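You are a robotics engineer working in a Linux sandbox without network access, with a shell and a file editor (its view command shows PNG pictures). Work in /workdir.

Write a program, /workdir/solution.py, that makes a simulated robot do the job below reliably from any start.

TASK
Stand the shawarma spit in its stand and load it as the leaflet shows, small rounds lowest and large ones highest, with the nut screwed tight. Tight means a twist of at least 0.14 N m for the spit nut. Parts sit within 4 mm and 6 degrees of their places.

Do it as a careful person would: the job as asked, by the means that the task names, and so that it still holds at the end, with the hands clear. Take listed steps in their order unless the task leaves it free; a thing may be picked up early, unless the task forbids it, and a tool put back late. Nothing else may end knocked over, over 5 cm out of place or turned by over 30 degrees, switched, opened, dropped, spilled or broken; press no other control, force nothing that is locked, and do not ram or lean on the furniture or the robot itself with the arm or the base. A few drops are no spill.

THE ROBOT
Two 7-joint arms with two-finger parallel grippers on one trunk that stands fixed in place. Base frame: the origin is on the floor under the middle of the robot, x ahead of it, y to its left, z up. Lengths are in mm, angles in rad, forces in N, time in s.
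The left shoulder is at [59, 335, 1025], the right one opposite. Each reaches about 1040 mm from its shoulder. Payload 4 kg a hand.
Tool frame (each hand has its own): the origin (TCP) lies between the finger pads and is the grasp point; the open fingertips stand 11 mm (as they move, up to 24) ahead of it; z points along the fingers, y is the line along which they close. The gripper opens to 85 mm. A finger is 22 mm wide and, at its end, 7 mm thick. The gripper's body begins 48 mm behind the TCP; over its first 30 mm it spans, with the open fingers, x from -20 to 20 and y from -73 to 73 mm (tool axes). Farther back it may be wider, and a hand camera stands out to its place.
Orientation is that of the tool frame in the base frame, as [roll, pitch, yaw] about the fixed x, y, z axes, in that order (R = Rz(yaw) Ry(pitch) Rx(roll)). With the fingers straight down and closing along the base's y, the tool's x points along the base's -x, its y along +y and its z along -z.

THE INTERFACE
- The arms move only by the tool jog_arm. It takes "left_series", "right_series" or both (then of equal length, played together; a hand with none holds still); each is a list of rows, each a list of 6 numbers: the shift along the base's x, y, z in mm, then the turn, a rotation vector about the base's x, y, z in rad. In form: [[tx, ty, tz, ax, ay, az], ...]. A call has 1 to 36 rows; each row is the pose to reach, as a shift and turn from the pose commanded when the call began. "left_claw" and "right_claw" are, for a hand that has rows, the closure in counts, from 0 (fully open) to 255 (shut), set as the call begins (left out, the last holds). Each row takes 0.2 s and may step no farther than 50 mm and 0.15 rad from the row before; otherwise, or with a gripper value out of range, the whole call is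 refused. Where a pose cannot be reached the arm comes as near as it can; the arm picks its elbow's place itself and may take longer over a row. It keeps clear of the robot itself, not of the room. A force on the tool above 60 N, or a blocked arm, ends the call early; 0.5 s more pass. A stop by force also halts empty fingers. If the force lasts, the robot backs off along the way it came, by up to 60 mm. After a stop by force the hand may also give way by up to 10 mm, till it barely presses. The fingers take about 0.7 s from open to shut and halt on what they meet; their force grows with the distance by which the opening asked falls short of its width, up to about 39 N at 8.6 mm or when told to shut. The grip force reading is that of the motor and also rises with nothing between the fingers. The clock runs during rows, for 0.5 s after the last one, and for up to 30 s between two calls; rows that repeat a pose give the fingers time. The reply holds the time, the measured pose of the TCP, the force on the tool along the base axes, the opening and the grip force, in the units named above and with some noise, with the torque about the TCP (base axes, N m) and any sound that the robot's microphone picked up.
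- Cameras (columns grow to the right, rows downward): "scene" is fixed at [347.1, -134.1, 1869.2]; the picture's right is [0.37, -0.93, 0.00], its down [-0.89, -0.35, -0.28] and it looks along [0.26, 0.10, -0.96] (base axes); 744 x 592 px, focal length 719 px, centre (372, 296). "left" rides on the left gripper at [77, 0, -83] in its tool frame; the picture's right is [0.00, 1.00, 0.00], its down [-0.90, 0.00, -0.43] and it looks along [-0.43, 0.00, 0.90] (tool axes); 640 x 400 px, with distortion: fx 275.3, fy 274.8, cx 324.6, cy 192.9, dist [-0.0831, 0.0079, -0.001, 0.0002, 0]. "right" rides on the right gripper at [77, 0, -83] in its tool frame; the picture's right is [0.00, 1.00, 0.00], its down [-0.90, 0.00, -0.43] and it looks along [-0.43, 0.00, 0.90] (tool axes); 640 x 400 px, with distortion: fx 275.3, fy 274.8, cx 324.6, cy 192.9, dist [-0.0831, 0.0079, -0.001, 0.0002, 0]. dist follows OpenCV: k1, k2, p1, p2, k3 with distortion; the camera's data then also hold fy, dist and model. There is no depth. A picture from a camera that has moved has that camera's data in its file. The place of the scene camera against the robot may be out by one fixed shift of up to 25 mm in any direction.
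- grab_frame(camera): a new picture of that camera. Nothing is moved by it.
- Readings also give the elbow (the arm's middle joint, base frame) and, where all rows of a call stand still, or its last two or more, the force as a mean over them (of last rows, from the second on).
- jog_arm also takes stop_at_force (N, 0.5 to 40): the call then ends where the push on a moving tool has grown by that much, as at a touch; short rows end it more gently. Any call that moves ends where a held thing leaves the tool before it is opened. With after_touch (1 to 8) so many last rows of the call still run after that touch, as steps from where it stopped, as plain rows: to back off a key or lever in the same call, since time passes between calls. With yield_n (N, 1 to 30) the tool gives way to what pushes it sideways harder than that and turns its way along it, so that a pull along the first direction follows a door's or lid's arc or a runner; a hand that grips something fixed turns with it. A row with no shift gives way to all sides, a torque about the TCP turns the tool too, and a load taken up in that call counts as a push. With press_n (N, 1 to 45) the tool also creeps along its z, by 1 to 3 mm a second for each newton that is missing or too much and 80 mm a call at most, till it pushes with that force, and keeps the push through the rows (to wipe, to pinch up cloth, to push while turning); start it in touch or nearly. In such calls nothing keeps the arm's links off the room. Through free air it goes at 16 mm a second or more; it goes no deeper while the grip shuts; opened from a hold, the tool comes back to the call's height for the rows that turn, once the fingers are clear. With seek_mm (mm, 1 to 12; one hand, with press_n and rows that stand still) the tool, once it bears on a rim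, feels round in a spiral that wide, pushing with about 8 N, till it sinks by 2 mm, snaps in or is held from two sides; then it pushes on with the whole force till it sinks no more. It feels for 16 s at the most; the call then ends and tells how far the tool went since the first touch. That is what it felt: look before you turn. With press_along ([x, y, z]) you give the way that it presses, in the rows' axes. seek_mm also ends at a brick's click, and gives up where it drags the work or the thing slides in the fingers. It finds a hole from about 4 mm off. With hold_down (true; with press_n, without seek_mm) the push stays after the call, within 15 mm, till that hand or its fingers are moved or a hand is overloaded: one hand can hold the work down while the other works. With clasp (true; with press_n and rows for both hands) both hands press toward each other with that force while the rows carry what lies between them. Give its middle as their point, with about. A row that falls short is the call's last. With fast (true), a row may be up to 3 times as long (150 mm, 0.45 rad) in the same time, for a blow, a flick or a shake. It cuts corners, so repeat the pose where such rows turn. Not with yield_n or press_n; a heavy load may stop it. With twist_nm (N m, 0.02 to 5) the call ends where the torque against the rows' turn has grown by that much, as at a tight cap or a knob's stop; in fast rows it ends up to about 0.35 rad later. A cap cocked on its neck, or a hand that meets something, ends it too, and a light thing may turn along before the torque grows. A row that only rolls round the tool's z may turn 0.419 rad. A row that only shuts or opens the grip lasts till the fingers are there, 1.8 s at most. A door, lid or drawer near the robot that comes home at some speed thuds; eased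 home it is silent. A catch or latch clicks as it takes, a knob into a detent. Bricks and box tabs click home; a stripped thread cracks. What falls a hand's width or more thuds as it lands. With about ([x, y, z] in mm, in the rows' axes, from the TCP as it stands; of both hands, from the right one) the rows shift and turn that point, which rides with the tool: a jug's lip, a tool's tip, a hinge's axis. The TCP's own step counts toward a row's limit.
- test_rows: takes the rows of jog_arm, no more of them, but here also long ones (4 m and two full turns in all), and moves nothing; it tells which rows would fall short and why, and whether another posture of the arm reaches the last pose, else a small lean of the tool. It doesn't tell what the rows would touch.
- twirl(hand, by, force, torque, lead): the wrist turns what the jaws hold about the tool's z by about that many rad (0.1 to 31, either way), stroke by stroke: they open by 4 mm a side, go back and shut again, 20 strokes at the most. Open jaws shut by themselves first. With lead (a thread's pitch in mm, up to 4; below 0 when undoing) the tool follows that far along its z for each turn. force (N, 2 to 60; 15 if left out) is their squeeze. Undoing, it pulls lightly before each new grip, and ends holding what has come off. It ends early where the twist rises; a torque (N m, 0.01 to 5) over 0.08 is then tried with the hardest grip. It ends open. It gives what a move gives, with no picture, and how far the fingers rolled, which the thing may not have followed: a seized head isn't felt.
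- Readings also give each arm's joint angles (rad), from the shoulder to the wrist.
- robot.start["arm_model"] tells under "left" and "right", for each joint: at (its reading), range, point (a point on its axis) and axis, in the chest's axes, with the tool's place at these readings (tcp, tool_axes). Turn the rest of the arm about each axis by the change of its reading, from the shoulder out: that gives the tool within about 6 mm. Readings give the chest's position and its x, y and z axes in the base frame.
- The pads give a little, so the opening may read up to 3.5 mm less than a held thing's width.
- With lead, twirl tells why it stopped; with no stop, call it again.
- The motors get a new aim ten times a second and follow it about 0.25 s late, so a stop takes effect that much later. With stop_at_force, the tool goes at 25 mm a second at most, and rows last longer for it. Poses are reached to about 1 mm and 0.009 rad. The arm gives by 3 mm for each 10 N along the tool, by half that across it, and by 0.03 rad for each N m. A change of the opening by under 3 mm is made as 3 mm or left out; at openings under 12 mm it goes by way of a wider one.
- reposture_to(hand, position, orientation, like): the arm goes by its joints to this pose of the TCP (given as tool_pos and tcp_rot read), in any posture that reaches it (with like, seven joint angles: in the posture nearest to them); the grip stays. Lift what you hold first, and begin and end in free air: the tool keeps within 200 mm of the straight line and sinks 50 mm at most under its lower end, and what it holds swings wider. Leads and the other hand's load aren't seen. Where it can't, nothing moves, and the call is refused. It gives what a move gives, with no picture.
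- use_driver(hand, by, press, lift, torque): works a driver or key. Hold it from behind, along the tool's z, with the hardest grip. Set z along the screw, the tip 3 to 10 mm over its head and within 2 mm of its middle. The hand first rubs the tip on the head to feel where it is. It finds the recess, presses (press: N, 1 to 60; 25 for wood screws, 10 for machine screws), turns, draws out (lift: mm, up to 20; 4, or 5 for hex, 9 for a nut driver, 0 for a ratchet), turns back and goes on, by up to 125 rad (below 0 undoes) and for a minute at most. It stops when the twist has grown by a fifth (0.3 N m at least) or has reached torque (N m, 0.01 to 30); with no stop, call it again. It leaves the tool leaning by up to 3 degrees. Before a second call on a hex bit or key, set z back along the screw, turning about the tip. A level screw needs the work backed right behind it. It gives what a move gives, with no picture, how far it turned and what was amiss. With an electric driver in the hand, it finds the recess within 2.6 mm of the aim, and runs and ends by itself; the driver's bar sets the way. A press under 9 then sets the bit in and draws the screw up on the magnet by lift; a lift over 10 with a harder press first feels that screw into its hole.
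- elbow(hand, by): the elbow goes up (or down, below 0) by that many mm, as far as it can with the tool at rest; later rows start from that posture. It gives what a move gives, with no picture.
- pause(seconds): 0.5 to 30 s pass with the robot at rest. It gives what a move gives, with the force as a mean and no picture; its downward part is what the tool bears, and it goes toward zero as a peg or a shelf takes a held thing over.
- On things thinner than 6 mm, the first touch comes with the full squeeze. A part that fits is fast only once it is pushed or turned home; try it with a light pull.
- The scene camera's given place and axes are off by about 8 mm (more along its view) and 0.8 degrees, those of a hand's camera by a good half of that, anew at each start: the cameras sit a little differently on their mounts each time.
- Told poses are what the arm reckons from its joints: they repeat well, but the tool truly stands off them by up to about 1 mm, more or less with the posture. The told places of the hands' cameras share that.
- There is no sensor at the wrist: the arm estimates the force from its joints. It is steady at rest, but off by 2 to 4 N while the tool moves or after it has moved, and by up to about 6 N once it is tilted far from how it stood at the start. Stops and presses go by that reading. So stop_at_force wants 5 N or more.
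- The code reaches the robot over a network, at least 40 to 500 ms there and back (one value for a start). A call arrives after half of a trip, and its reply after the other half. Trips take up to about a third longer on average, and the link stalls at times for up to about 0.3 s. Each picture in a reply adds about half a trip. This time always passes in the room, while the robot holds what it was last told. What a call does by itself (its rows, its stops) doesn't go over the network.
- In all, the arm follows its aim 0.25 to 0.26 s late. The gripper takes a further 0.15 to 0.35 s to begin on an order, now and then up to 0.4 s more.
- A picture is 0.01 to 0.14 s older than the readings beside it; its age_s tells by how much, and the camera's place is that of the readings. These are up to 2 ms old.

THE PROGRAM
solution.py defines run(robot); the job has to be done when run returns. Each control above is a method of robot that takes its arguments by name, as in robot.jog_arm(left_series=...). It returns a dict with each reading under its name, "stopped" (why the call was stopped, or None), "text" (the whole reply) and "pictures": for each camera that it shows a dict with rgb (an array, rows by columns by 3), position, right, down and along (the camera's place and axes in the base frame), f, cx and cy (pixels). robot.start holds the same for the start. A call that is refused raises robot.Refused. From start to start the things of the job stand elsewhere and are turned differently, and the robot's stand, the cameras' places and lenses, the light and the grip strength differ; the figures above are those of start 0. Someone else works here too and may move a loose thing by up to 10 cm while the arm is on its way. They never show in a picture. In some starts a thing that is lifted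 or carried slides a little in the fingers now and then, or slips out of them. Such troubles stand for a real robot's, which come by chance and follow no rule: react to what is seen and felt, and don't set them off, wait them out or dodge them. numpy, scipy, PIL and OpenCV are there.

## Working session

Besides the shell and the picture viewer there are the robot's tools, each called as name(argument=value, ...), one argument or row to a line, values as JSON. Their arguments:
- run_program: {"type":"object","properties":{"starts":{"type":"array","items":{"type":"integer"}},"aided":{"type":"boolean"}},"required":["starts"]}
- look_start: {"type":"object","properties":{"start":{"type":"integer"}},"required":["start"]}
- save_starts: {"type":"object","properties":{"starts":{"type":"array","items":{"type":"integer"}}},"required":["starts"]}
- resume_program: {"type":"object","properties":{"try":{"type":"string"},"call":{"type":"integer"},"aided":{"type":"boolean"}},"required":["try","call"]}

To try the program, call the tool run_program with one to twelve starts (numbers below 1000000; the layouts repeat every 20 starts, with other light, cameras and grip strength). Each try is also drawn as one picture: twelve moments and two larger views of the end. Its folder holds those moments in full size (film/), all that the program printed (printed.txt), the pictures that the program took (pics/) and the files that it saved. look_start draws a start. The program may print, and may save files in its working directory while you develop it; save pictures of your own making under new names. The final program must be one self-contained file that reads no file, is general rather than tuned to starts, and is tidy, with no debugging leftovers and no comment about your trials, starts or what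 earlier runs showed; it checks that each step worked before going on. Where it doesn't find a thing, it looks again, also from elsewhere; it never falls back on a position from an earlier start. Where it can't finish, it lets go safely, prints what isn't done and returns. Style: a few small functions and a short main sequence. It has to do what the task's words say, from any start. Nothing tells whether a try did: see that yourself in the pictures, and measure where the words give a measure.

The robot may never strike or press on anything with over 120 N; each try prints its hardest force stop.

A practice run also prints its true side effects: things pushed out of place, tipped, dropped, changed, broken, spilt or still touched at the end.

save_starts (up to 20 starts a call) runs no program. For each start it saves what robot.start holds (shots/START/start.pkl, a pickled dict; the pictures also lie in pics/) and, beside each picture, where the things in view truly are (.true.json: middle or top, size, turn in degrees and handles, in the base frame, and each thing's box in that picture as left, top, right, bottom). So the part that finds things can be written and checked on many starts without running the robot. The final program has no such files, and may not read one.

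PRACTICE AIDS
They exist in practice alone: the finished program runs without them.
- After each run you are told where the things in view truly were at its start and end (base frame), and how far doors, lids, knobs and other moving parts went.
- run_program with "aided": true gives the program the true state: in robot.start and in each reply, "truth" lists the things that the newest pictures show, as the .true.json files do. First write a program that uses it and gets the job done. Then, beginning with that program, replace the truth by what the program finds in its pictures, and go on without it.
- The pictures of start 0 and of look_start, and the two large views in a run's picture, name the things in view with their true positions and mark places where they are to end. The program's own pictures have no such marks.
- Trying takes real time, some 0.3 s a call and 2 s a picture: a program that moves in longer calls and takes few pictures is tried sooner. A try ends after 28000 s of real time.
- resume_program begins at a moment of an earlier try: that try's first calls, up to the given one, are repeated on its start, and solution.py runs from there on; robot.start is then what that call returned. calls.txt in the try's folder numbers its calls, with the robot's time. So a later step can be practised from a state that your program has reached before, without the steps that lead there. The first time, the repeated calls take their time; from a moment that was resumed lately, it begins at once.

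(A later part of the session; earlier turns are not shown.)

run_program(
  starts=[0,1,2,3,6,7,8,9],
  aided=true,
)

```text
start 0: the program ran to its end; ended at 1015 s after 498 calls; force stops 0; side effects: none; picture: runs/015_start0/film.png
truly, at the start (base frame, mm): shawarma spit middle [625.0, 170.0, 877.0], turned -90.0 degrees; foot plate middle [760.0, -194.0, 787.0], turned 90.0 degrees; small chicken round middle [760.0, 286.0, 789.0], turned 90.0 degrees; small chicken round middle [760.0, -286.0, 789.0], turned 90.0 degrees; fat round middle [760.0, 194.0, 794.0], turned 90.0 degrees; medium chicken round middle [760.0, 240.0, 799.0], turned 180.0 degrees; medium chicken round middle [760.0, -148.0, 799.0], turned 180.0 degrees; medium chicken round middle [760.0, -378.0, 799.0], turned 180.0 degrees; fat round middle [760.0, -332.0, 794.0], turned 90.0 degrees; large chicken round middle [760.0, 332.0, 809.0], turned 90.0 degrees; large chicken round middle [760.0, 148.0, 809.0], turned 90.0 degrees; large chicken round middle [760.0, -240.0, 809.0], turned 90.0 degrees; onion half middle [574.0, -99.0, 750.0], turned -108.0 degrees; cored tomato middle [618.0, -237.0, 757.0], turned -105.0 degrees; top collar middle [501.0, -261.0, 746.0], turned -92.0 degrees; spit nut middle [649.0, 280.0, 747.0], turned -127.0 degrees
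truly, at the end (base frame, mm): shawarma spit middle [690.0, 0.0, 877.0], turned -90.0 degrees; small chicken round middle [689.0, 0.0, 807.0], turned -97.0 degrees; small chicken round middle [689.0, -1.0, 793.0], turned -26.0 degrees; medium chicken round middle [689.0, 0.0, 835.0], turned -98.0 degrees; medium chicken round middle [689.0, 0.0, 849.0], turned -33.0 degrees; medium chicken round middle [689.0, -1.0, 863.0], turned -31.0 degrees; fat round middle [689.0, 0.0, 821.0], turned -31.0 degrees; large chicken round middle [689.0, 0.0, 919.0], turned -91.0 degrees; large chicken round middle [690.0, 0.0, 905.0], turned -94.0 degrees; large chicken round middle [688.0, 0.0, 891.0], turned -32.0 degrees; onion half middle [691.0, 1.0, 936.0], turned -83.0 degrees; cored tomato middle [691.0, 1.0, 963.0], turned -80.0 degrees; top collar middle [690.0, 0.0, 986.0], turned -66.0 degrees; spit nut middle [655.0, 19.0, 933.0], turned -48.0 degrees
the spit nut does not go onto the spit
the fingers missed the nut
the left hand did not get where it was to go - not done: spit nut

start 1: the program ran to its end; ended at 1247 s after 643 calls; force stops 0; side effects: none; picture: runs/015_start1/film.png
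truly, at the start (base frame, mm): shawarma spit middle [625.0, 170.0, 877.0], turned -90.0 degrees; foot plate middle [760.0, -194.0, 787.0], turned 90.0 degrees; small chicken round middle [760.0, 286.0, 789.0], turned 90.0 degrees; small chicken round middle [760.0, -286.0, 789.0], turned 90.0 degrees; fat round middle [760.0, 194.0, 794.0], turned 90.0 degrees; medium chicken round middle [760.0, 240.0, 799.0], turned 180.0 degrees; medium chicken round middle [760.0, -148.0, 799.0], turned 180.0 degrees; medium chicken round middle [760.0, -378.0, 799.0], turned 180.0 degrees; fat round middle [760.0, -332.0, 794.0], turned 90.0 degrees; large chicken round middle [760.0, 332.0, 809.0], turned 90.0 degrees; large chicken round middle [760.0, 148.0, 809.0], turned 90.0 degrees; large chicken round middle [760.0, -240.0, 809.0], turned 90.0 degrees; onion half middle [647.0, -208.0, 750.0], turned -85.0 degrees; cored tomato middle [535.0, -126.0, 757.0], turned -118.0 degrees; top collar middle [565.0, -214.0, 746.0], turned -125.0 degrees; spit nut middle [548.0, 192.0, 747.0], turned -108.0 degrees
truly, at the end (base frame, mm): shawarma spit middle [690.0, 0.0, 877.0], turned -90.0 degrees; foot plate middle [690.0, 0.0, 783.0], turned -48.0 degrees; small chicken round middle [689.0, 0.0, 793.0], turned -85.0 degrees; small chicken round middle [689.0, -2.0, 807.0], turned -36.0 degrees; medium chicken round middle [690.0, -1.0, 835.0], turned -89.0 degrees; medium chicken round middle [689.0, -2.0, 849.0], turned -40.0 degrees; medium chicken round middle [688.0, -1.0, 863.0], turned -33.0 degrees; fat round middle [690.0, 0.0, 821.0], turned -40.0 degrees; large chicken round middle [689.0, 0.0, 905.0], turned -84.0 degrees; large chicken round middle [688.0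, 0.0, 919.0], turned -85.0 degrees; large chicken round middle [690.0, 0.0, 891.0], turned -39.0 degrees; onion half middle [688.0, 0.0, 936.0], turned -61.0 degrees; cored tomato middle [689.0, 0.0, 963.0], turned -90.0 degrees; top collar middle [565.0, -214.0, 746.0], turned -125.0 degrees; spit nut middle [548.0, 192.0, 747.0], turned -108.0 degrees
the right hand did not get where it was to go
the top collar is not to be seen
the top collar is not to be seen
the top collar is not to be seen
the top collar is not to be seen
the top collar is not to be seen
the top collar is not on the spit - not done: top collar, spit nut

start 2: the program crashed; ended at 865 s after 417 calls; force stops 0; side effects: none; picture: runs/015_start2/film.png
truly, at the start (base frame, mm): shawarma spit middle [625.0, 170.0, 877.0], turned -90.0 degrees; foot plate middle [760.0, -194.0, 787.0], turned 90.0 degrees; small chicken round middle [760.0, 286.0, 789.0], turned 90.0 degrees; small chicken round middle [760.0, -286.0, 789.0], turned 90.0 degrees; fat round middle [760.0, 194.0, 794.0], turned 90.0 degrees; medium chicken round middle [760.0, 240.0, 799.0], turned 180.0 degrees; medium chicken round middle [760.0, -148.0, 799.0], turned 180.0 degrees; medium chicken round middle [760.0, -378.0, 799.0], turned 180.0 degrees; fat round middle [760.0, -332.0, 794.0], turned 90.0 degrees; large chicken round middle [760.0, 332.0, 809.0], turned 90.0 degrees; large chicken round middle [760.0, 148.0, 809.0], turned 90.0 degrees; large chicken round middle [760.0, -240.0, 809.0], turned 90.0 degrees; onion half middle [519.0, -137.0, 750.0], turned -59.0 degrees; cored tomato middle [617.0, -241.0, 757.0], turned -98.0 degrees; top collar middle [518.0, -336.0, 746.0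], turned -79.0 degrees; spit nut middle [554.0, 189.0, 747.0], turned -99.0 degrees
truly, at the end (base frame, mm): shawarma spit middle [690.0, 0.0, 877.0], turned -90.0 degrees; small chicken round middle [688.0, 0.0, 807.0], turned -85.0 degrees; small chicken round middle [689.0, 0.0, 793.0], turned -37.0 degrees; medium chicken round middle [689.0, 1.0, 863.0], turned -88.0 degrees; medium chicken round middle [689.0, 0.0, 835.0], turned -32.0 degrees; medium chicken round middle [688.0, -1.0, 849.0], turned -31.0 degrees; fat round middle [689.0, 0.0, 821.0], turned -33.0 degrees; large chicken round middle [689.0, 1.0, 905.0], turned -89.0 degrees; large chicken round middle [689.0, 1.0, 919.0], turned -90.0 degrees; large chicken round middle [688.0, -1.0, 891.0], turned -31.0 degrees; onion half middle [691.0, -1.0, 936.0], turned -35.0 degrees; cored tomato middle [691.0, 1.0, 963.0], turned -72.0 degrees; top collar middle [689.0, 0.0, 986.0], turned -54.0 degrees; spit nut middle [660.0, 253.0, 747.0], turned -10.0 degrees
the spit nut does not go onto the spit
Traceback (most recent call last):
  File "solution.py", line 803, in load
    held = thread(bench, arm, part, held, axes)
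  File "solution.py", line 734, in thread
    raise Mishap(f'the {part.name} does not go onto the spit')
<run_path>.Mishap: the spit nut does not go onto the spit

During handling of the above exception, another exception occurred:

Traceback (most recent call last):
  File "solution.py", line 893, in run
    try: _run0(_Spy(robot))
         ~~~~~^^^^^^^^^^^^^
  File "solution.py", line 830, in run
    load(bench, parts)
    ~~~~^^^^^^^^^^^^^^
  File "solution.py", line 818, in load
    bench.survey()
    ~~~~~~~~~~~~^^
  File "solution.py", line 574, in survey
    left, right = (arm.survey() for arm in self.arms)
    ^^^^^^^^^^^
  File "solution.py", line 574, in <genexpr>
    left, right = (arm.survey() for arm in self.arms)
                   ~~~~~~~~~~^^
  File "solution.py", line 547, in survey
    self.reposture(self.stance(*HOME), WRIST_UP)
    ~~~~~~~~~~~~~~^^^^^^^^^^^^^^^^^^^^^^^^^^^^^^
  File "solution.py", line 524, in reposture
    self.reply = self.robot.reposture_to(hand=self.side, position=stance[0].tolist(), like=list(joints),
                 ~~~~~~~~~~~~~~~~~~~~~~~^^^^^^^^^^^^^^^^^^^^^^^^^^^^^^^^^^^^^^^^^^^^^^^^^^^^^^^^^^^^^^^^
  File "solution.py", line 857, in call
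    r = getattr(s.r, name)(**k)
Refused: it found no way there; nothing moved

start 3: the program crashed; ended at 961 s after 482 calls; force stops 0; side effects: none; picture: runs/015_start3/film.png
truly, at the start (base frame, mm): shawarma spit middle [625.0, 170.0, 877.0], turned -90.0 degrees; foot plate middle [760.0, -194.0, 787.0], turned 90.0 degrees; small chicken round middle [760.0, 286.0, 789.0], turned 90.0 degrees; small chicken round middle [760.0, -286.0, 789.0], turned 90.0 degrees; fat round middle [760.0, 194.0, 794.0], turned 90.0 degrees; medium chicken round middle [760.0, 240.0, 799.0], turned 180.0 degrees; medium chicken round middle [760.0, -148.0, 799.0], turned 180.0 degrees; medium chicken round middle [760.0, -378.0, 799.0], turned 180.0 degrees; fat round middle [760.0, -332.0, 794.0], turned 90.0 degrees; large chicken round middle [760.0, 332.0, 809.0], turned 90.0 degrees; large chicken round middle [760.0, 148.0, 809.0], turned 90.0 degrees; large chicken round middle [760.0, -240.0, 809.0], turned 90.0 degrees; onion half middle [567.0, -82.0, 750.0], turned -55.0 degrees; cored tomato middle [551.0, -217.0, 757.0], turned -99.0 degrees; top collar middle [569.0, -339.0, 746.0], turned -123.0 degrees; spit nut middle [579.0, 285.0, 747.0], turned -61.0 degrees
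truly, at the end (base frame, mm): shawarma spit middle [690.0, 0.0, 877.0], turned -90.0 degrees; foot plate middle [690.0, 0.0, 783.0], turned -25.0 degrees; small chicken round middle [688.0, 0.0, 807.0], turned -59.0 degrees; small chicken round middle [689.0, -1.0, 793.0], turned -30.0 degrees; medium chicken round middle [689.0, 0.0, 835.0], turned -90.0 degrees; medium chicken round middle [688.0, -1.0, 849.0], turned -37.0 degrees; medium chicken round middle [688.0, -1.0, 863.0], turned -39.0 degrees; fat round middle [690.0, 0.0, 821.0], turned -35.0 degrees; large chicken round middle [770.0, 384.0, 765.0], turned 93.0 degrees; large chicken round middle [689.0, 0.0, 905.0], turned -86.0 degrees; large chicken round middle [688.0, 0.0, 891.0], turned -34.0 degrees; onion half middle [567.0, -82.0, 750.0], turned -55.0 degrees; cored tomato middle [551.0, -217.0, 757.0], turned -99.0 degrees; top collar middle [569.0, -339.0, 746.0], turned -123.0 degrees; spit nut middle [579.0, 285.0, 747.0], turned -61.0 degrees
the left hand did not get where it was to go
the left hand did not get where it was to go
the large round is not to be seen
the large round is not to be seen
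the large round is not to be seen
Traceback (most recent call last):
  File "solution.py", line 795, in load
    require(mine, f'the {part.name} is not to be seen')
    ~~~~~~~^^^^^^^^^^^^^^^^^^^^^^^^^^^^^^^^^^^^^^^^^^^^
  File "solution.py", line 23, in require
    raise Mishap(complaint)
<run_path>.Mishap: the large round is not to be seen

During handling of the above exception, another exception occurred:

Traceback (most recent call last):
  File "solution.py", line 893, in run
    try: _run0(_Spy(robot))
         ~~~~~^^^^^^^^^^^^^
  File "solution.py", line 830, in run
    load(bench, parts)
    ~~~~^^^^^^^^^^^^^^
  File "solution.py", line 818, in load
    bench.survey()
    ~~~~~~~~~~~~^^
  File "solution.py", line 574, in survey
    left, right = (arm.survey() for arm in self.arms)
    ^^^^^^^^^^^
  File "solution.py", line 574, in <genexpr>
    left, right = (arm.survey() for arm in self.arms)
                   ~~~~~~~~~~^^
  File "solution.py", line 547, in survey
    self.reposture(self.stance(*HOME), WRIST_UP)
    ~~~~~~~~~~~~~~^^^^^^^^^^^^^^^^^^^^^^^^^^^^^^
  File "solution.py", line 524, in reposture
    self.reply = self.robot.reposture_to(hand=self.side, position=stance[0].tolist(), like=list(joints),
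                 ~~~~~~~~~~~~~~~~~~~~~~~^^^^^^^^^^^^^^^^^^^^^^^^^^^^^^^^^^^^^^^^^^^^^^^^^^^^^^^^^^^^^^^^
  File "solution.py", line 857, in call
    r = getattr(s.r, name)(**k)
Refused: it found no way there; nothing moved

start 6: the program crashed; ended at 847 s after 429 calls; force stops 0; side effects: none; picture: runs/015_start6/film.png
truly, at the start (base frame, mm): shawarma spit middle [625.0, 170.0, 877.0], turned -90.0 degrees; foot plate middle [760.0, -194.0, 787.0], turned 90.0 degrees; small chicken round middle [760.0, 286.0, 789.0], turned 90.0 degrees; small chicken round middle [760.0, -286.0, 789.0], turned 90.0 degrees; fat round middle [760.0, 194.0, 794.0], turned 90.0 degrees; medium chicken round middle [760.0, 240.0, 799.0], turned 180.0 degrees; medium chicken round middle [760.0, -148.0, 799.0], turned 180.0 degrees; medium chicken round middle [760.0, -378.0, 799.0], turned 180.0 degrees; fat round middle [760.0, -332.0, 794.0], turned 90.0 degrees; large chicken round middle [760.0, 332.0, 809.0], turned 90.0 degrees; large chicken round middle [760.0, 148.0, 809.0], turned 90.0 degrees; large chicken round middle [760.0, -240.0, 809.0], turned 90.0 degrees; onion half middle [581.0, -131.0, 750.0], turned -111.0 degrees; cored tomato middle [549.0, -242.0, 757.0], turned -56.0 degrees; top collar middle [607.0, -339.0, 746.0], turned -114.0 degrees; spit nut middle [495.0, 222.0, 747.0], turned -81.0 degrees
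truly, at the end (base frame, mm): shawarma spit middle [690.0, 0.0, 877.0], turned -90.0 degrees; foot plate middle [690.0, 0.0, 783.0], turned -26.0 degrees; small chicken round middle [689.0, 0.0, 793.0], turned -86.0 degrees; small chicken round middle [688.0, -1.0, 807.0], turned -28.0 degrees; medium chicken round middle [688.0, 0.0, 835.0], turned -87.0 degrees; medium chicken round middle [688.0, -1.0, 863.0], turned -33.0 degrees; medium chicken round middle [688.0, -1.0, 849.0], turned -28.0 degrees; fat round middle [689.0, 0.0, 821.0], turned -31.0 degrees; large chicken round middle [689.0, 1.0, 905.0], turned -89.0 degrees; large chicken round middle [688.0, 1.0, 919.0], turned -87.0 degrees; large chicken round middle [688.0, 0.0, 891.0], turned -34.0 degrees; onion half middle [689.0, 0.0, 936.0], turned -86.0 degrees; cored tomato middle [691.0, 1.0, 963.0], turned -31.0 degrees; top collar middle [690.0, 0.0, 986.0], turned -91.0 degrees; spit nut middle [798.0, 171.0, 758.0], turned -6.0 degrees
the spit nut does not go onto the spit
Traceback (most recent call last):
  File "solution.py", line 803, in load
    held = thread(bench, arm, part, held, axes)
  File "solution.py", line 734, in thread
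    raise Mishap(f'the {part.name} does not go onto the spit')
<run_path>.Mishap: the spit nut does not go onto the spit

During handling of the above exception, another exception occurred:

Traceback (most recent call last):
  File "solution.py", line 893, in run
    try: _run0(_Spy(robot))
         ~~~~~^^^^^^^^^^^^^
  File "solution.py", line 830, in run
    load(bench, parts)
    ~~~~^^^^^^^^^^^^^^
  File "solution.py", line 818, in load
    bench.survey()
    ~~~~~~~~~~~~^^
  File "solution.py", line 574, in survey
    left, right = (arm.survey() for arm in self.arms)
    ^^^^^^^^^^^
  File "solution.py", line 574, in <genexpr>
    left, right = (arm.survey() for arm in self.arms)
                   ~~~~~~~~~~^^
  File "solution.py", line 541, in survey
    self.reposture(self.stance(*SURVEY[0]), WRIST_DOWN)
    ~~~~~~~~~~~~~~^^^^^^^^^^^^^^^^^^^^^^^^^^^^^^^^^^^^^
  File "solution.py", line 524, in reposture
    self.reply = self.robot.reposture_to(hand=self.side, position=stance[0].tolist(), like=list(joints),
                 ~~~~~~~~~~~~~~~~~~~~~~~^^^^^^^^^^^^^^^^^^^^^^^^^^^^^^^^^^^^^^^^^^^^^^^^^^^^^^^^^^^^^^^^
  File "solution.py", line 857, in call
    r = getattr(s.r, name)(**k)
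Refused: it found no way there; nothing moved

start 7: the program ran to its end; ended at 1195 s after 592 calls; force stops 0; side effects: none; picture: runs/015_start7/film.png
truly, at the start (base frame, mm): shawarma spit middle [625.0, 170.0, 877.0], turned -90.0 degrees; foot plate middle [760.0, -194.0, 787.0], turned 90.0 degrees; small chicken round middle [760.0, 286.0, 789.0], turned 90.0 degrees; small chicken round middle [760.0, -286.0, 789.0], turned 90.0 degrees; fat round middle [760.0, 194.0, 794.0], turned 90.0 degrees; medium chicken round middle [760.0, 240.0, 799.0], turned 180.0 degrees; medium chicken round middle [760.0, -148.0, 799.0], turned 180.0 degrees; medium chicken round middle [760.0, -378.0, 799.0], turned 180.0 degrees; fat round middle [760.0, -332.0, 794.0], turned 90.0 degrees; large chicken round middle [760.0, 332.0, 809.0], turned 90.0 degrees; large chicken round middle [760.0, 148.0, 809.0], turned 90.0 degrees; large chicken round middle [760.0, -240.0, 809.0], turned 90.0 degrees; onion half middle [583.0, -81.0, 750.0], turned -126.0 degrees; cored tomato middle [583.0, -256.0, 757.0], turned -104.0 degrees; top collar middle [513.0, -321.0, 746.0], turned -88.0 degrees; spit nut middle [536.0, 180.0, 747.0], turned -73.0 degrees
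truly, at the end (base frame, mm): shawarma spit middle [690.0, 0.0, 877.0], turned -90.0 degrees; foot plate middle [690.0, -1.0, 783.0], turned -34.0 degrees; small chicken round middle [689.0, -1.0, 807.0], turned -92.0 degrees; small chicken round middle [690.0, -1.0, 793.0], turned -38.0 degrees; medium chicken round middle [689.0, -1.0, 835.0], turned -97.0 degrees; medium chicken round middle [689.0, -1.0, 863.0], turned -29.0 degrees; medium chicken round middle [689.0, -1.0, 849.0], turned -34.0 degrees; fat round middle [689.0, -1.0, 821.0], turned -36.0 degrees; large chicken round middle [689.0, 1.0, 919.0], turned -92.0 degrees; large chicken round middle [689.0, 1.0, 905.0], turned -94.0 degrees; large chicken round middle [690.0, -1.0, 891.0], turned -33.0 degrees; onion half middle [691.0, -1.0, 936.0], turned -101.0 degrees; cored tomato middle [691.0, 1.0, 963.0], turned -78.0 degrees; top collar middle [690.0, 0.0, 986.0], turned -64.0 degrees; spit nut middle [676.0, 105.0, 747.0], turned 12.0 degrees
the spit nut does not go onto the spit
the spit nut is not to be seen
the spit nut is not to be seen
the spit nut is not to be seen
the spit nut is not to be seen
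the spit nut is not on the spit - not done: spit nut

start 8: the program crashed; ended at 951 s after 535 calls; force stops 0; side effects: none; picture: runs/015_start8/film.png
truly, at the start (base frame, mm): shawarma spit middle [625.0, 170.0, 877.0], turned -90.0 degrees; foot plate middle [760.0, -194.0, 787.0], turned 90.0 degrees; small chicken round middle [760.0, 286.0, 789.0], turned 90.0 degrees; small chicken round middle [760.0, -286.0, 789.0], turned 90.0 degrees; fat round middle [760.0, 194.0, 794.0], turned 90.0 degrees; medium chicken round middle [760.0, 240.0, 799.0], turned 180.0 degrees; medium chicken round middle [760.0, -148.0, 799.0], turned 180.0 degrees; medium chicken round middle [760.0, -378.0, 799.0], turned 180.0 degrees; fat round middle [760.0, -332.0, 794.0], turned 90.0 degrees; large chicken round middle [760.0, 332.0, 809.0], turned 90.0 degrees; large chicken round middle [760.0, 148.0, 809.0], turned 90.0 degrees; large chicken round middle [760.0, -240.0, 809.0], turned 90.0 degrees; onion half middle [631.0, -171.0, 750.0], turned -71.0 degrees; cored tomato middle [532.0, -168.0, 757.0], turned -81.0 degrees; top collar middle [558.0, -323.0, 746.0], turned -127.0 degrees; spit nut middle [511.0, 256.0, 747.0], turned -62.0 degrees
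truly, at the end (base frame, mm): shawarma spit middle [690.0, 0.0, 877.0], turned -90.0 degrees; small chicken round middle [689.0, 1.0, 807.0], turned -85.0 degrees; small chicken round middle [690.0, 0.0, 793.0], turned -27.0 degrees; medium chicken round middle [690.0, 1.0, 835.0], turned -92.0 degrees; medium chicken round middle [689.0, -1.0, 849.0], turned -29.0 degrees; medium chicken round middle [689.0, 0.0, 863.0], turned -37.0 degrees; fat round middle [689.0, 0.0, 821.0], turned -28.0 degrees; large chicken round middle [689.0, 1.0, 918.0], turned -91.0 degrees; large chicken round middle [689.0, 1.0, 904.0], turned -90.0 degrees; large chicken round middle [689.0, 0.0, 890.0], turned -37.0 degrees; onion half middle [691.0, -1.0, 935.0], turned -46.0 degrees; cored tomato middle [691.0, 0.0, 962.0], turned -59.0 degrees; top collar middle [691.0, -1.0, 985.0], turned -100.0 degrees; spit nut middle [723.0, 263.0, 759.0], turned -6.0 degrees
the spit nut does not go onto the spit
the spit nut is not to be seen
the spit nut is not to be seen
the spit nut is not to be seen
Traceback (most recent call last):
  File "solution.py", line 795, in load
    require(mine, f'the {part.name} is not to be seen')
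    ~~~~~~~^^^^^^^^^^^^^^^^^^^^^^^^^^^^^^^^^^^^^^^^^^^^
  File "solution.py", line 23, in require
    raise Mishap(complaint)
<run_path>.Mishap: the spit nut is not to be seen

During handling of the above exception, another exception occurred:

Traceback (most recent call last):
  File "solution.py", line 893, in run
    try: _run0(_Spy(robot))
         ~~~~~^^^^^^^^^^^^^
  File "solution.py", line 830, in run
    load(bench, parts)
    ~~~~^^^^^^^^^^^^^^
  File "solution.py", line 818, in load
    bench.survey()
    ~~~~~~~~~~~~^^
  File "solution.py", line 574, in survey
    left, right = (arm.survey() for arm in self.arms)
    ^^^^^^^^^^^
  File "solution.py", line 574, in <genexpr>
    left, right = (arm.survey() for arm in self.arms)
                   ~~~~~~~~~~^^
  File "solution.py", line 541, in survey
    self.reposture(self.stance(*SURVEY[0]), WRIST_DOWN)
    ~~~~~~~~~~~~~~^^^^^^^^^^^^^^^^^^^^^^^^^^^^^^^^^^^^^
  File "solution.py", line 524, in reposture
    self.reply = self.robot.reposture_to(hand=self.side, position=stance[0].tolist(), like=list(joints),
                 ~~~~~~~~~~~~~~~~~~~~~~~^^^^^^^^^^^^^^^^^^^^^^^^^^^^^^^^^^^^^^^^^^^^^^^^^^^^^^^^^^^^^^^^
  File "solution.py", line 857, in call
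    r = getattr(s.r, name)(**k)
Refused: it found no way there; nothing moved

start 9: the program crashed; ended at 871 s after 491 calls; force stops 2, the hardest at 67 N; side effects: spit holder is still touched; picture: runs/015_start9/film.png
truly, at the start (base frame, mm): shawarma spit middle [625.0, 170.0, 877.0], turned -90.0 degrees; foot plate middle [760.0, -194.0, 787.0], turned 90.0 degrees; small chicken round middle [760.0, 286.0, 789.0], turned 90.0 degrees; small chicken round middle [760.0, -286.0, 789.0], turned 90.0 degrees; fat round middle [760.0, 194.0, 794.0], turned 90.0 degrees; medium chicken round middle [760.0, 240.0, 799.0], turned 180.0 degrees; medium chicken round middle [760.0, -148.0, 799.0], turned 180.0 degrees; medium chicken round middle [760.0, -378.0, 799.0], turned 180.0 degrees; fat round middle [760.0, -332.0, 794.0], turned 90.0 degrees; large chicken round middle [760.0, 332.0, 809.0], turned 90.0 degrees; large chicken round middle [760.0, 148.0, 809.0], turned 90.0 degrees; large chicken round middle [760.0, -240.0, 809.0], turned 90.0 degrees; onion half middle [584.0, -99.0, 750.0], turned -64.0 degrees; cored tomato middle [639.0, -241.0, 757.0], turned -109.0 degrees; top collar middle [630.0, -352.0, 746.0], turned -121.0 degrees; spit nut middle [556.0, 190.0, 747.0], turned -105.0 degrees
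truly, at the end (base frame, mm): shawarma spit middle [690.0, 0.0, 877.0], turned -90.0 degrees; foot plate middle [690.0, 0.0, 783.0], turned -27.0 degrees; small chicken round middle [688.0, 0.0, 807.0], turned -86.0 degrees; small chicken round middle [689.0, 1.0, 793.0], turned -31.0 degrees; fat round middle [688.0, 1.0, 877.0], turned -88.0 degrees; medium chicken round middle [689.0, -1.0, 835.0], turned -88.0 degrees; medium chicken round middle [689.0, 1.0, 863.0], turned -38.0 degrees; medium chicken round middle [688.0, 0.0, 849.0], turned -37.0 degrees; fat round middle [689.0, -1.0, 821.0], turned -45.0 degrees; large chicken round middle [689.0, 1.0, 919.0], turned -86.0 degrees; large chicken round middle [689.0, 1.0, 905.0], turned -88.0 degrees; large chicken round middle [690.0, 0.0, 891.0], turned -38.0 degrees; onion half middle [689.0, 0.0, 936.0], turned -39.0 degrees; cored tomato middle [690.0, -1.0, 963.0], turned -83.0 degrees; spit nut middle [556.0, 190.0, 747.0], turned -105.0 degrees
the top collar does not go onto the spit
the left hand did not get where it was to go
the left hand did not get where it was to go - not done: top collar, spit nut
Traceback (most recent call last):
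  File "solution.py", line 893, in run
    try: _run0(_Spy(robot))
         ~~~~~^^^^^^^^^^^^^
  File "solution.py", line 835, in run
    arm.home()
    ~~~~~~~~^^
  File "solution.py", line 531, in home
    self.go((np.r_[self.place[:2], max(self.place[2], 1060)], self.axes), home)
    ~~~~~~~^^^^^^^^^^^^^^^^^^^^^^^^^^^^^^^^^^^^^^^^^^^^^^^^^^^^^^^^^^^^^^^^^^^^
  File "solution.py", line 506, in go
    require(self.move(*way, **options), f'the {self.side} hand did not get where it was to go')
    ~~~~~~~^^^^^^^^^^^^^^^^^^^^^^^^^^^^^^^^^^^^^^^^^^^^^^^^^^^^^^^^^^^^^^^^^^^^^^^^^^^^^^^^^^^^
  File "solution.py", line 23, in require
    raise Mishap(complaint)
<run_path>.Mishap: the left hand did not get where it was to go
```

```bash
cd /workdir; for s in 0 2 6; do echo == $s; awk '/see find_again.*spit nut/{p=1} p{print} /PRINT/{if(p)exit}' runs/015_start$s/log.txt | grep -v "thread:72[0-9] .* jog\|xx" | cut -c1-200 | grep -v "jog thread:\(727\|728\|734\)" | head -36; done
```

```text
== 0
     see find_again:429     spit nut [649.  281.7 746. ] [0. 0. 1.] score 0.55 [370, 371] 0.2s true [649.0, 280.0, 747.0] tilt 0 err [-0.   1.7 -1. ]
 372  798.1 jog take:683               l [642.3 284.6 764. ] F [2. 0. 2.] w 42.3 0.1 q [-0.1  0.9  0.1  2.   1.  -0.6 -0.4] 
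 373  800.2 jog take:684               l [642.9 285.2 765.2] F [ 2. -0.  4.] w 27.5 38.6 q [-0.1  0.9  0.1  2.   1.  -0.6 -0.4] 
 374  802.0 jog carry:693              l [643.3 285.  813.9] F [ 0. -0. -1.] w 27.5 39.4 q [-0.1  0.7  0.1  2.   1.2 -0.5 -0.6] 
 375  805.8 jog carry:701              l [ 657.5   44.5 1044.5] F [ 1.  1. -1.] w 27.5 38.6 q [ 0.4  0.5  0.2  1.5  2.3 -0.8 -1.9] 
     see find_held:713      spit nut [ 661.2   39.4 1025.6] [ 0.02 -0.03  1.  ] score 0.35 [376, 377] 0.1s true [661.0, 38.0, 1028.0] tilt 0 err [ 0.2  1.4 -2.4]
     see find_tip:438       Spike [689.8  -0.3 775.5] [-0.02  0.    1.  ] score 0.66 [376, 377] 0.0s true [690.0, 0.0, 877.0] tilt 0 err [-2.4 -0.1 -1.5] tip [ 684.65    0.2  1006.42]
 378  808.0 jog thread:726             l [ 656.9   44.9 1045.7] F [ 2.  0. -1.] w 27.5 38.8 q [ 0.4  0.5  0.2  1.5  2.3 -0.8 -1.9] 
 380  811.6 jog thread:729             l [ 681.5    4.5 1032.5] F [ 1. -0.  1.] w 27.2 39.2 q [ 0.4  0.6  0.2  1.4  2.3 -0.8 -2. ] STOP stopped in row 6 (left hand): the force on the tool changed by a
 381  813.4 jog thread:733             l [ 657.7   45.2 1045. ] F [ 2. -1. -0.] w 27.2 39.5 q [ 0.4  0.5  0.2  1.5  2.3 -0.8 -1.9] 
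     see find_held:713      spit nut [ 661.1   40.  1025.6] [ 0.06 -0.07  1.  ] score 0.30 [382, 383] 0.1s true [662.0, 38.0, 1027.0] tilt 0 err [-0.9  2.  -1.4]
     see find_tip:438       Spike [689.8  -0.3 775.5] [-0.02  0.    1.  ] score 0.62 [382, 383] 0.0s true [690.0, 0.0, 877.0] tilt 0 err [-2.6 -0.3 -1.5] tip [ 684.14   -0.16 1006.41]
 384  815.7 jog thread:726             l [ 657.5   44.9 1045.3] F [ 2. -1.  1.] w 27.2 39.4 q [ 0.4  0.5  0.2  1.5  2.3 -0.8 -1.9] 
 386  819.3 jog thread:729             l [ 681.     5.  1032.7] F [ 2. -1.  1.] w 27.2 38.6 q [ 0.4  0.6  0.2  1.4  2.3 -0.8 -2. ] STOP stopped in row 7 (left hand): the force on the tool changed by a
 387  821.1 jog thread:733             l [ 657.    44.7 1045.8] F [ 1. -1.  1.] w 27.2 39.1 q [ 0.4  0.5  0.2  1.5  2.3 -0.8 -1.9] 
     see find_held:713      spit nut [ 660.5   39.8 1026.2] [ 0.05 -0.08  1.  ] score 0.38 [388, 389] 0.1s true [661.0, 38.0, 1028.0] tilt 1 err [-0.5  1.8 -1.8]
     see find_tip:438       Spike [689.8  -0.3 775.5] [-0.02  0.    1.  ] score 0.60 [388, 389] 0.0s true [690.0, 0.0, 877.0] tilt 0 err [-2.5 -0.2 -1.5] tip [ 684.37   -0.04 1006.42]
 390  823.4 jog thread:726             l [ 656.9   44.6 1044.9] F [2. 0. 1.] w 27.2 38.9 q [ 0.4  0.5  0.2  1.5  2.3 -0.8 -1.9] 
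 392  827.0 jog thread:729             l [ 682.7    5.  1032.6] F [0. 1. 2.] w 27.2 38.6 q [ 0.4  0.6  0.2  1.4  2.3 -0.8 -1.9] STOP stopped in row 7 (left hand): the force on the tool changed by as m
 393  828.8 jog thread:733             l [ 657.4   44.3 1045. ] F [ 0. -2.  0.] w 27.2 38.5 q [ 0.4  0.5  0.2  1.5  2.3 -0.8 -1.9] 
     see find_held:713      spit nut [ 660.8   39.4 1026.4] [ 0.05 -0.06  1.  ] score 0.37 [394, 395] 0.1s true [661.0, 38.0, 1028.0] tilt 0 err [-0.2  1.4 -1.6]
     see find_tip:438       Spike [689.8  -0.3 775.5] [-0.02  0.    1.  ] score 0.61 [394, 395] 0.0s true [690.0, 0.0, 877.0] tilt 0 err [-2.6 -0.3 -1.5] tip [ 684.22   -0.27 1006.42]
 396  831.1 jog thread:726             l [ 657.3   44.2 1044.7] F [0. 0. 1.] w 27.2 38.4 q [ 0.4  0.5  0.2  1.5  2.3 -0.8 -1.9] 
 399  835.7 jog thread:729             l [ 678.9    4.7 1032.2] F [ 1. -1.  3.] w 27.2 38.5 q [ 0.4  0.6  0.3  1.4  2.2 -0.8 -1.9] STOP stopped in row 6 (left hand): the force on the tool changed by a
 400  837.5 jog thread:733             l [ 657.3   44.2 1044.9] F [ 2. -2. -0.] w 27.2 38.6 q [ 0.4  0.5  0.3  1.5  2.3 -0.8 -1.9] 
     see find_held:713      spit nut [ 660.6   39.2 1025.7] [ 0.05 -0.06  1.  ] score 0.30 [401, 402] 0.1s true [661.0, 38.0, 1027.0] tilt 0 err [-0.4  1.2 -1.3]
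     see find_tip:438       Spike [689.8  -0.3 775.5] [-0.02 -0.    1.  ] score 0.59 [401, 402] 0.0s true [690.0, 0.0, 877.0] tilt 0 err [-2.6 -0.4 -1.5] tip [ 684.16   -0.45 1006.41]
 403  839.7 jog thread:726             l [ 657.    44.  1044.4] F [ 1. -0. -0.] w 27.2 39.7 q [ 0.4  0.5  0.3  1.5  2.3 -0.8 -1.9] 
 405  843.5 jog thread:729             l [ 681.2    6.8 1032.4] F [ 0. -1.  2.] w 27.2 38.4 q [ 0.5  0.6  0.3  1.4  2.2 -0.8 -1.9] STOP stopped in row 8 (left hand): the force on the tool changed by a
 406  845.2 jog thread:733             l [ 657.    44.3 1045. ] F [ 2. -1. -0.] w 27.2 38.6 q [ 0.4  0.5  0.3  1.5  2.2 -0.8 -1.9] 
     see find_held:713      spit nut [ 660.4   39.3 1025.9] [ 0.05 -0.06  1.  ] score 0.35 [407, 408] 0.1s true [661.0, 38.0, 1028.0] tilt 0 err [-0.6  1.3 -2.1]
     see find_tip:438       Spike [689.8  -0.3 775.5] [-0.03  0.    1.  ] score 0.60 [407, 408] 0.0s true [690.0, 0.0, 877.0] tilt 0 err [-2.8  0.  -1.6] tip [ 683.81    0.47 1006.4 ]
 409  847.4 jog thread:726             l [ 656.9   44.1 1044.5] F [ 2. -2. -0.] w 27.2 38.2 q [ 0.4  0.5  0.3  1.5  2.2 -0.8 -1.9] 
 411  851.0 jog thread:729             l [ 681.     4.2 1032.4] F [ 1. -0.  3.] w 27.2 38.7 q [ 0.5  0.6  0.3  1.4  2.2 -0.8 -1.9] STOP stopped in row 7 (left hand): the force on the tool changed by a
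 412  852.9 jog thread:733             l [ 656.7   44.6 1044.9] F [ 2. -1.  0.] w 27.2 39.1 q [ 0.4  0.5  0.3  1.5  2.2 -0.8 -1.9] 
PRINT the spit nut does not go onto the spit
== 2
     see find_again:429     spit nut [554.1 188.9 748. ] [0. 0. 1.] score 0.36 [353, 354] 0.2s true [554.0, 189.0, 747.0] tilt 0 err [ 0.1 -0.1  1. ]
 355  765.9 jog take:683               l [548.4 192.4 765.7] F [-1.  1.  0.] w 42.3 0.0 q [ 0.2  0.8  0.1  2.3  0.5 -0.8 -0.1] 
 356  768.6 jog take:684               l [548.2 192.4 766. ] F [-1.  1.  0.] w 27.5 42.2 q [ 0.2  0.8  0.1  2.3  0.5 -0.8 -0.1] 
 357  770.5 jog carry:693              l [548.2 192.6 815.4] F [ 1.  1. -2.] w 27.5 41.4 q [ 0.1  0.7  0.   2.3  0.6 -0.6 -0.2] 
 358  775.3 jog carry:701              l [ 657.2   46.1 1046.2] F [ 1. -0. -2.] w 27.5 41.6 q [ 0.3  0.5  0.   1.5  2.4 -0.7 -2. ] 
     see find_held:713      spit nut [ 661.2   40.5 1028.6] [-0.02  0.03  1.  ] score 0.34 [359, 360] 0.1s true [661.0, 40.0, 1028.0] tilt 0 err [0.2 0.5 0.6]
     see find_tip:438       Spike [688.8  -0.1 777.5] [-0.02  0.    1.  ] score 0.59 [359, 360] 0.0s true [690.0, 0.0, 877.0] tilt 0 err [-3.5  0.1  0.5] tip [ 683.4     0.36 1008.42]
 361  778.3 jog thread:726             l [ 657.    44.9 1045.7] F [ 0. -0. -1.] w 27.5 41.8 q [ 0.3  0.5  0.   1.5  2.4 -0.7 -2. ] 
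 364  783.0 jog thread:729             l [ 679.6    4.4 1033.8] F [-0.  1. -0.] w 27.5 41.3 q [ 0.3  0.6  0.   1.4  2.4 -0.7 -2. ] STOP stopped in row 7 (left hand): the force on the tool changed by a
 365  784.9 jog thread:733             l [ 657.    46.2 1045.2] F [ 0.  1. -2.] w 27.5 41.7 q [ 0.3  0.5  0.   1.5  2.4 -0.7 -1.9] 
     see find_held:713      spit nut [ 660.5   41.  1028.1] [ 0.02 -0.02  1.  ] score 0.35 [366, 367] 0.1s true [661.0, 40.0, 1027.0] tilt 0 err [-0.5  1.   1.1]
     see find_tip:438       Spike [688.8  -0.1 777.5] [-0.02  0.    1.  ] score 0.60 [366, 367] 0.0s true [690.0, 0.0, 877.0] tilt 0 err [-3.6  0.   0.5] tip [ 683.26    0.24 1008.42]
 368  787.1 jog thread:726             l [ 657.1   46.3 1045.3] F [ 1.  0. -1.] w 27.5 41.9 q [ 0.3  0.5  0.1  1.5  2.4 -0.7 -2. ] 
 370  790.8 jog thread:729             l [ 680.1    5.3 1033.7] F [-1. -0. -1.] w 27.5 42.0 q [ 0.3  0.6  0.   1.4  2.4 -0.7 -2. ] STOP stopped in row 6 (left hand): the force on the tool changed by a
 371  792.6 jog thread:733             l [ 656.6   46.  1045.2] F [ 1.  1. -2.] w 27.5 41.5 q [ 0.3  0.5  0.   1.4  2.4 -0.8 -2. ] 
     see find_held:713      spit nut [ 660.1   40.9 1027.6] [ 0.03 -0.04  1.  ] score 0.34 [372, 373] 0.1s true [661.0, 40.0, 1026.0] tilt 0 err [-0.9  0.9  1.6]
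     see find_tip:438       Spike [688.8  -0.1 777.5] [-0.02  0.    1.  ] score 0.62 [372, 373] 0.1s true [690.0, 0.0, 877.0] tilt 0 err [-3.5  0.   0.5] tip [ 683.36    0.27 1008.42]
 374  794.9 jog thread:726             l [ 656.8   46.8 1044.7] F [-0.  1. -2.] w 27.5 42.2 q [ 0.3  0.5  0.   1.5  2.4 -0.7 -2. ] 
 376  798.5 jog thread:729             l [ 681.7    5.1 1033.5] F [-1.  1.  0.] w 27.5 41.9 q [ 0.3  0.6  0.   1.4  2.4 -0.7 -2. ] STOP stopped in row 7 (left hand): the force on the tool changed by a
 377  800.5 jog thread:733             l [ 656.4   46.3 1045.8] F [-2.  0. -1.] w 27.5 41.7 q [ 0.3  0.5  0.1  1.5  2.4 -0.8 -2. ] 
     see find_held:713      spit nut [ 660.1   41.1 1028.1] [ 0.01 -0.01  1.  ] score 0.35 [378, 379] 0.1s true [661.0, 41.0, 1027.0] tilt 0 err [-0.9  0.1  1.1]
     see find_tip:438       Spike [688.8  -0.1 777.5] [-0.02  0.    1.  ] score 0.61 [378, 379] 0.0s true [690.0, 0.0, 877.0] tilt 0 err [-3.5  0.1  0.5] tip [ 683.42    0.49 1008.42]
 380  802.7 jog thread:726             l [ 656.3   46.  1045.1] F [-2.  0. -1.] w 27.5 41.4 q [ 0.3  0.5  0.   1.5  2.4 -0.8 -1.9] 
 382  806.5 jog thread:729             l [ 678.6    6.  1033.4] F [-1. -1. -1.] w 27.5 41.4 q [ 0.3  0.6  0.1  1.4  2.4 -0.7 -2. ] STOP stopped in row 7 (left hand): the force on the tool changed by a
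 383  808.3 jog thread:733             l [ 657.2   46.  1045.7] F [-1.  2. -3.] w 27.5 41.7 q [ 0.3  0.5  0.1  1.5  2.4 -0.8 -1.9] 
     see find_held:713      spit nut [ 660.9   40.8 1028.1] [ 0.02 -0.02  1.  ] score 0.34 [384, 385] 0.1s true [661.0, 40.0, 1027.0] tilt 0 err [-0.1  0.8  1.1]
     see find_tip:438       Spike [688.8  -0.1 777.5] [-0.02  0.    1.  ] score 0.57 [384, 385] 0.0s true [690.0, 0.0, 877.0] tilt 0 err [-3.5  0.2  0.5] tip [ 683.56    0.53 1008.42]
 386  810.5 jog thread:726             l [ 657.2   45.9 1045.5] F [-1.  1. -3.] w 27.5 41.3 q [ 0.3  0.5  0.1  1.5  2.4 -0.8 -1.9] 
 388  814.2 jog thread:729             l [ 679.7    7.8 1033.5] F [-2.  1.  0.] w 27.5 41.5 q [ 0.3  0.6  0.1  1.4  2.3 -0.7 -2. ] STOP stopped in row 7 (left hand): the force on the tool changed by a
 389  816.0 jog thread:733             l [ 657.3   46.2 1045.3] F [-2.  1. -2.] w 27.5 41.3 q [ 0.3  0.5  0.1  1.5  2.3 -0.8 -1.9] 
     see find_held:713      spit nut [ 660.9   41.  1027.5] [ 0.02 -0.02  1.  ] score 0.35 [390, 391] 0.1s true [661.0, 40.0, 1027.0] tilt 0 err [-0.1  1.   0.5]
     see find_tip:438       Spike [688.8  -0.1 777.5] [-0.02  0.    1.  ] score 0.58 [390, 391] 0.0s true [690.0, 0.0, 877.0] tilt 0 err [-3.4  0.3  0.5] tip [ 683.68    0.8  1008.42]
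 392  818.2 jog thread:726             l [ 656.6   45.5 1046. ] F [-2.  0. -2.] w 27.5 41.9 q [ 0.3  0.5  0.1  1.5  2.3 -0.8 -1.9] 
 394  821.9 jog thread:729             l [ 681.6    5.2 1033.5] F [-3. -0. -1.] w 27.5 41.7 q [ 0.4  0.6  0.1  1.4  2.3 -0.7 -2. ] STOP stopped in row 7 (left hand): the force on the tool changed by a
 395  823.8 jog thread:733             l [ 655.8   46.  1045.4] F [-1.  0. -3.] w 27.5 41.6 q [ 0.3  0.5  0.1  1.5  2.3 -0.8 -1.9] 
PRINT the spit nut does not go onto the spit
== 6
     see find_again:429     spit nut [494.9 222.7 747.6] [0. 0. 1.] score 0.37 [361, 362] 0.2s true [495.0, 222.0, 747.0] tilt 0 err [-0.1  0.7  0.6]
 363  742.4 jog take:683               l [488.3 225.9 765.1] F [-0.  1. -1.] w 42.8 0.1 q [-0.1  0.9 -0.1  2.5  0.4 -0.9  0.2] 
 364  743.9 jog take:684               l [488.3 226.  765.3] F [ 0.  1. -1.] w 27.6 29.8 q [-0.1  0.9 -0.1  2.5  0.4 -0.9  0.2] 
 365  746.4 jog carry:693              l [488.2 225.9 814.3] F [-0.  0. -2.] w 27.6 29.6 q [-0.1  0.7 -0.2  2.5  0.4 -0.7  0.2] 
 366  750.2 jog carry:701              l [ 657.5   43.8 1045.2] F [ 2.  0. -3.] w 27.6 29.6 q [-0.4  0.9 -1.3  1.4  0.8  0.7  0.1] 
     see find_held:713      spit nut [ 661.3   38.3 1028.1] [-0.    0.01  1.  ] score 0.33 [367, 368] 0.1s true [662.0, 38.0, 1027.0] tilt 0 err [-0.7  0.3  1.1]
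     see find_tip:438       Spike [689.8  -0.5 777.1] [-0.02  0.    1.  ] score 0.66 [367, 368] 0.0s true [690.0, 0.0, 877.0] tilt 0 err [-2.5 -0.2  0. ] tip [ 684.4     0.25 1008.01]
 369  752.1 jog thread:726             l [ 658.6   44.9 1044.9] F [ 2.  0. -3.] w 27.6 29.8 q [-0.4  0.9 -1.3  1.4  0.8  0.7  0.1] 
 372  756.5 jog thread:729             l [ 680.8    5.2 1033.3] F [ 0.  1. -0.] w 27.6 30.2 q [-0.3  0.9 -1.2  1.3  0.8  0.7  0.1] STOP stopped in row 6 (left hand): the force on the tool changed by a
 373  758.2 jog thread:733             l [ 657.5   44.9 1044.5] F [ 0.  1. -1.] w 27.6 30.1 q [-0.4  0.9 -1.3  1.4  0.8  0.7  0.1] 
     see find_held:713      spit nut [ 661.7   39.  1026.6] [-0.01  0.02  1.  ] score 0.33 [374, 375] 0.1s true [662.0, 39.0, 1027.0] tilt 0 err [-0.3 -0.  -0.4]
     see find_tip:438       Spike [689.8  -0.5 777.1] [-0.02  0.    1.  ] score 0.65 [374, 375] 0.0s true [690.0, 0.0, 877.0] tilt 0 err [-2.5 -0.2  0. ] tip [ 684.42    0.1  1008.01]
 376  760.1 jog thread:726             l [ 657.7   44.5 1045.9] F [ 0.  1. -2.] w 27.6 29.6 q [-0.4  0.9 -1.3  1.4  0.7  0.7  0.1] 
 378  763.4 jog thread:729             l [ 680.2    5.9 1033.2] F [ 0.  1. -0.] w 27.6 30.4 q [-0.3  0.9 -1.2  1.3  0.8  0.7  0.1] STOP stopped in row 6 (left hand): the force on the tool changed by a
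 379  765.0 jog thread:733             l [ 656.8   44.1 1044.5] F [ 0.  0. -1.] w 27.6 29.3 q [-0.4  0.9 -1.3  1.4  0.7  0.7  0.1] 
     see find_held:713      spit nut [ 660.9   38.2 1027.6] [-0.02  0.03  1.  ] score 0.34 [380, 381] 0.1s true [661.0, 38.0, 1027.0] tilt 0 err [-0.1  0.2  0.6]
     see find_tip:438       Spike [689.8  -0.5 777.1] [-0.03  0.01  1.  ] score 0.68 [380, 381] 0.0s true [690.0, 0.0, 877.0] tilt 0 err [-3.   0.4  0. ] tip [ 683.34    1.51 1007.97]
 382  766.8 jog thread:726             l [ 656.9   43.7 1044.8] F [ 0. -0. -1.] w 27.6 30.0 q [-0.4  0.9 -1.3  1.4  0.7  0.7  0.1] 
 384  770.3 jog thread:729             l [ 681.2    7.  1033. ] F [ 0.  1. -1.] w 27.6 29.7 q [-0.3  0.9 -1.2  1.3  0.8  0.7  0.1] STOP stopped in row 6 (left hand): the force on the tool changed by a
 385  771.9 jog thread:733             l [ 657.4   43.9 1044.9] F [ 0.  0. -1.] w 27.6 29.7 q [-0.4  0.8 -1.3  1.4  0.7  0.7  0.1] 
     see find_held:713      spit nut [ 661.6   37.8 1027.6] [-0.09  0.13  0.99] score 0.35 [386, 387] 0.1s true [662.0, 38.0, 1027.0] tilt 0 err [-0.4 -0.2  0.6]
     see find_tip:438       Spike [689.8  -0.5 777.1] [-0.02  0.    1.  ] score 0.68 [386, 387] 0.0s true [690.0, 0.0, 877.0] tilt 0 err [-2.7 -0.4  0. ] tip [ 684.03   -0.34 1008.  ]
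 388  773.9 jog thread:726             l [ 657.5   44.7 1045.7] F [ 0. -0. -1.] w 27.6 29.5 q [-0.3  0.8 -1.2  1.3  0.7  1.   0.1] 
 391  778.2 jog thread:729             l [ 680.3    3.1 1034.8] F [0. 0. 1.] w 27.6 30.1 q [-0.1  0.9 -1.2  1.1  0.8  1.   0.1] STOP stopped in row 7 (left hand): the force on the tool changed by as m
 392  780.0 jog thread:733             l [ 656.6   44.1 1046.1] F [-0.  0. -2.] w 27.6 30.0 q [-0.3  0.8 -1.2  1.3  0.7  1.   0.1] 
     see find_held:713      spit nut [ 659.4   40.1 1028.4] [-0.01  0.02  1.  ] score 0.32 [393, 394] 0.1s true [660.0, 41.0, 1027.0] tilt 9 err [-0.6 -0.9  1.4]
     see find_tip:438       Spike [689.8  -0.5 777.1] [-0.03 -0.    1.  ] score 0.67 [393, 394] 0.0s true [690.0, 0.0, 877.0] tilt 0 err [-2.9 -0.5  0. ] tip [ 683.66   -0.59 1007.99]
 395  781.8 jog thread:726             l [ 657.1   44.3 1044.4] F [-1.  0. -2.] w 27.6 30.0 q [-0.3  0.8 -1.2  1.3  0.7  1.   0.1] 
 397  785.4 jog thread:729             l [ 681.1    4.4 1034.7] F [ 0. -1. -0.] w 27.6 30.2 q [-0.1  0.9 -1.2  1.1  0.8  1.   0.1] STOP stopped in row 6 (left hand): the force on the tool changed by a
 398  787.1 jog thread:733             l [ 657.4   44.9 1044.9] F [-0. -0. -2.] w 27.6 30.1 q [-0.3  0.8 -1.2  1.2  0.7  1.   0.1] 
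     see find_held:713      spit nut [ 660.1   41.  1027.7] [-0.01  0.02  1.  ] score 0.33 [399, 400] 0.1s true [660.0, 41.0, 1026.0] tilt 9 err [0.1 0.  1.7]
     see find_tip:438       Spike [689.8  -0.5 777.1] [-0.03 -0.    1.  ] score 0.63 [399, 400] 0.0s true [690.0, 0.0, 877.0] tilt 0 err [-2.8 -0.5  0. ] tip [ 683.79   -0.52 1008.  ]
 401  789.0 jog thread:726             l [ 657.6   44.4 1044.4] F [ 0. -1. -2.] w 27.6 30.5 q [-0.3  0.8 -1.2  1.3  0.7  1.   0.1] 
 403  792.3 jog thread:729             l [ 681.2    1.4 1034.4] F [ 1. -0. -1.] w 27.6 30.0 q [-0.1  0.9 -1.2  1.1  0.7  1.   0.1] STOP stopped in row 6 (left hand): the force on the tool changed by a
 404  794.1 jog thread:733             l [ 657.1   44.1 1044.8] F [ 1. -0. -1.] w 27.6 30.0 q [-0.3  0.8 -1.2  1.3  0.7  1.   0.1] 
PRINT the spit nut does not go onto the spit
```

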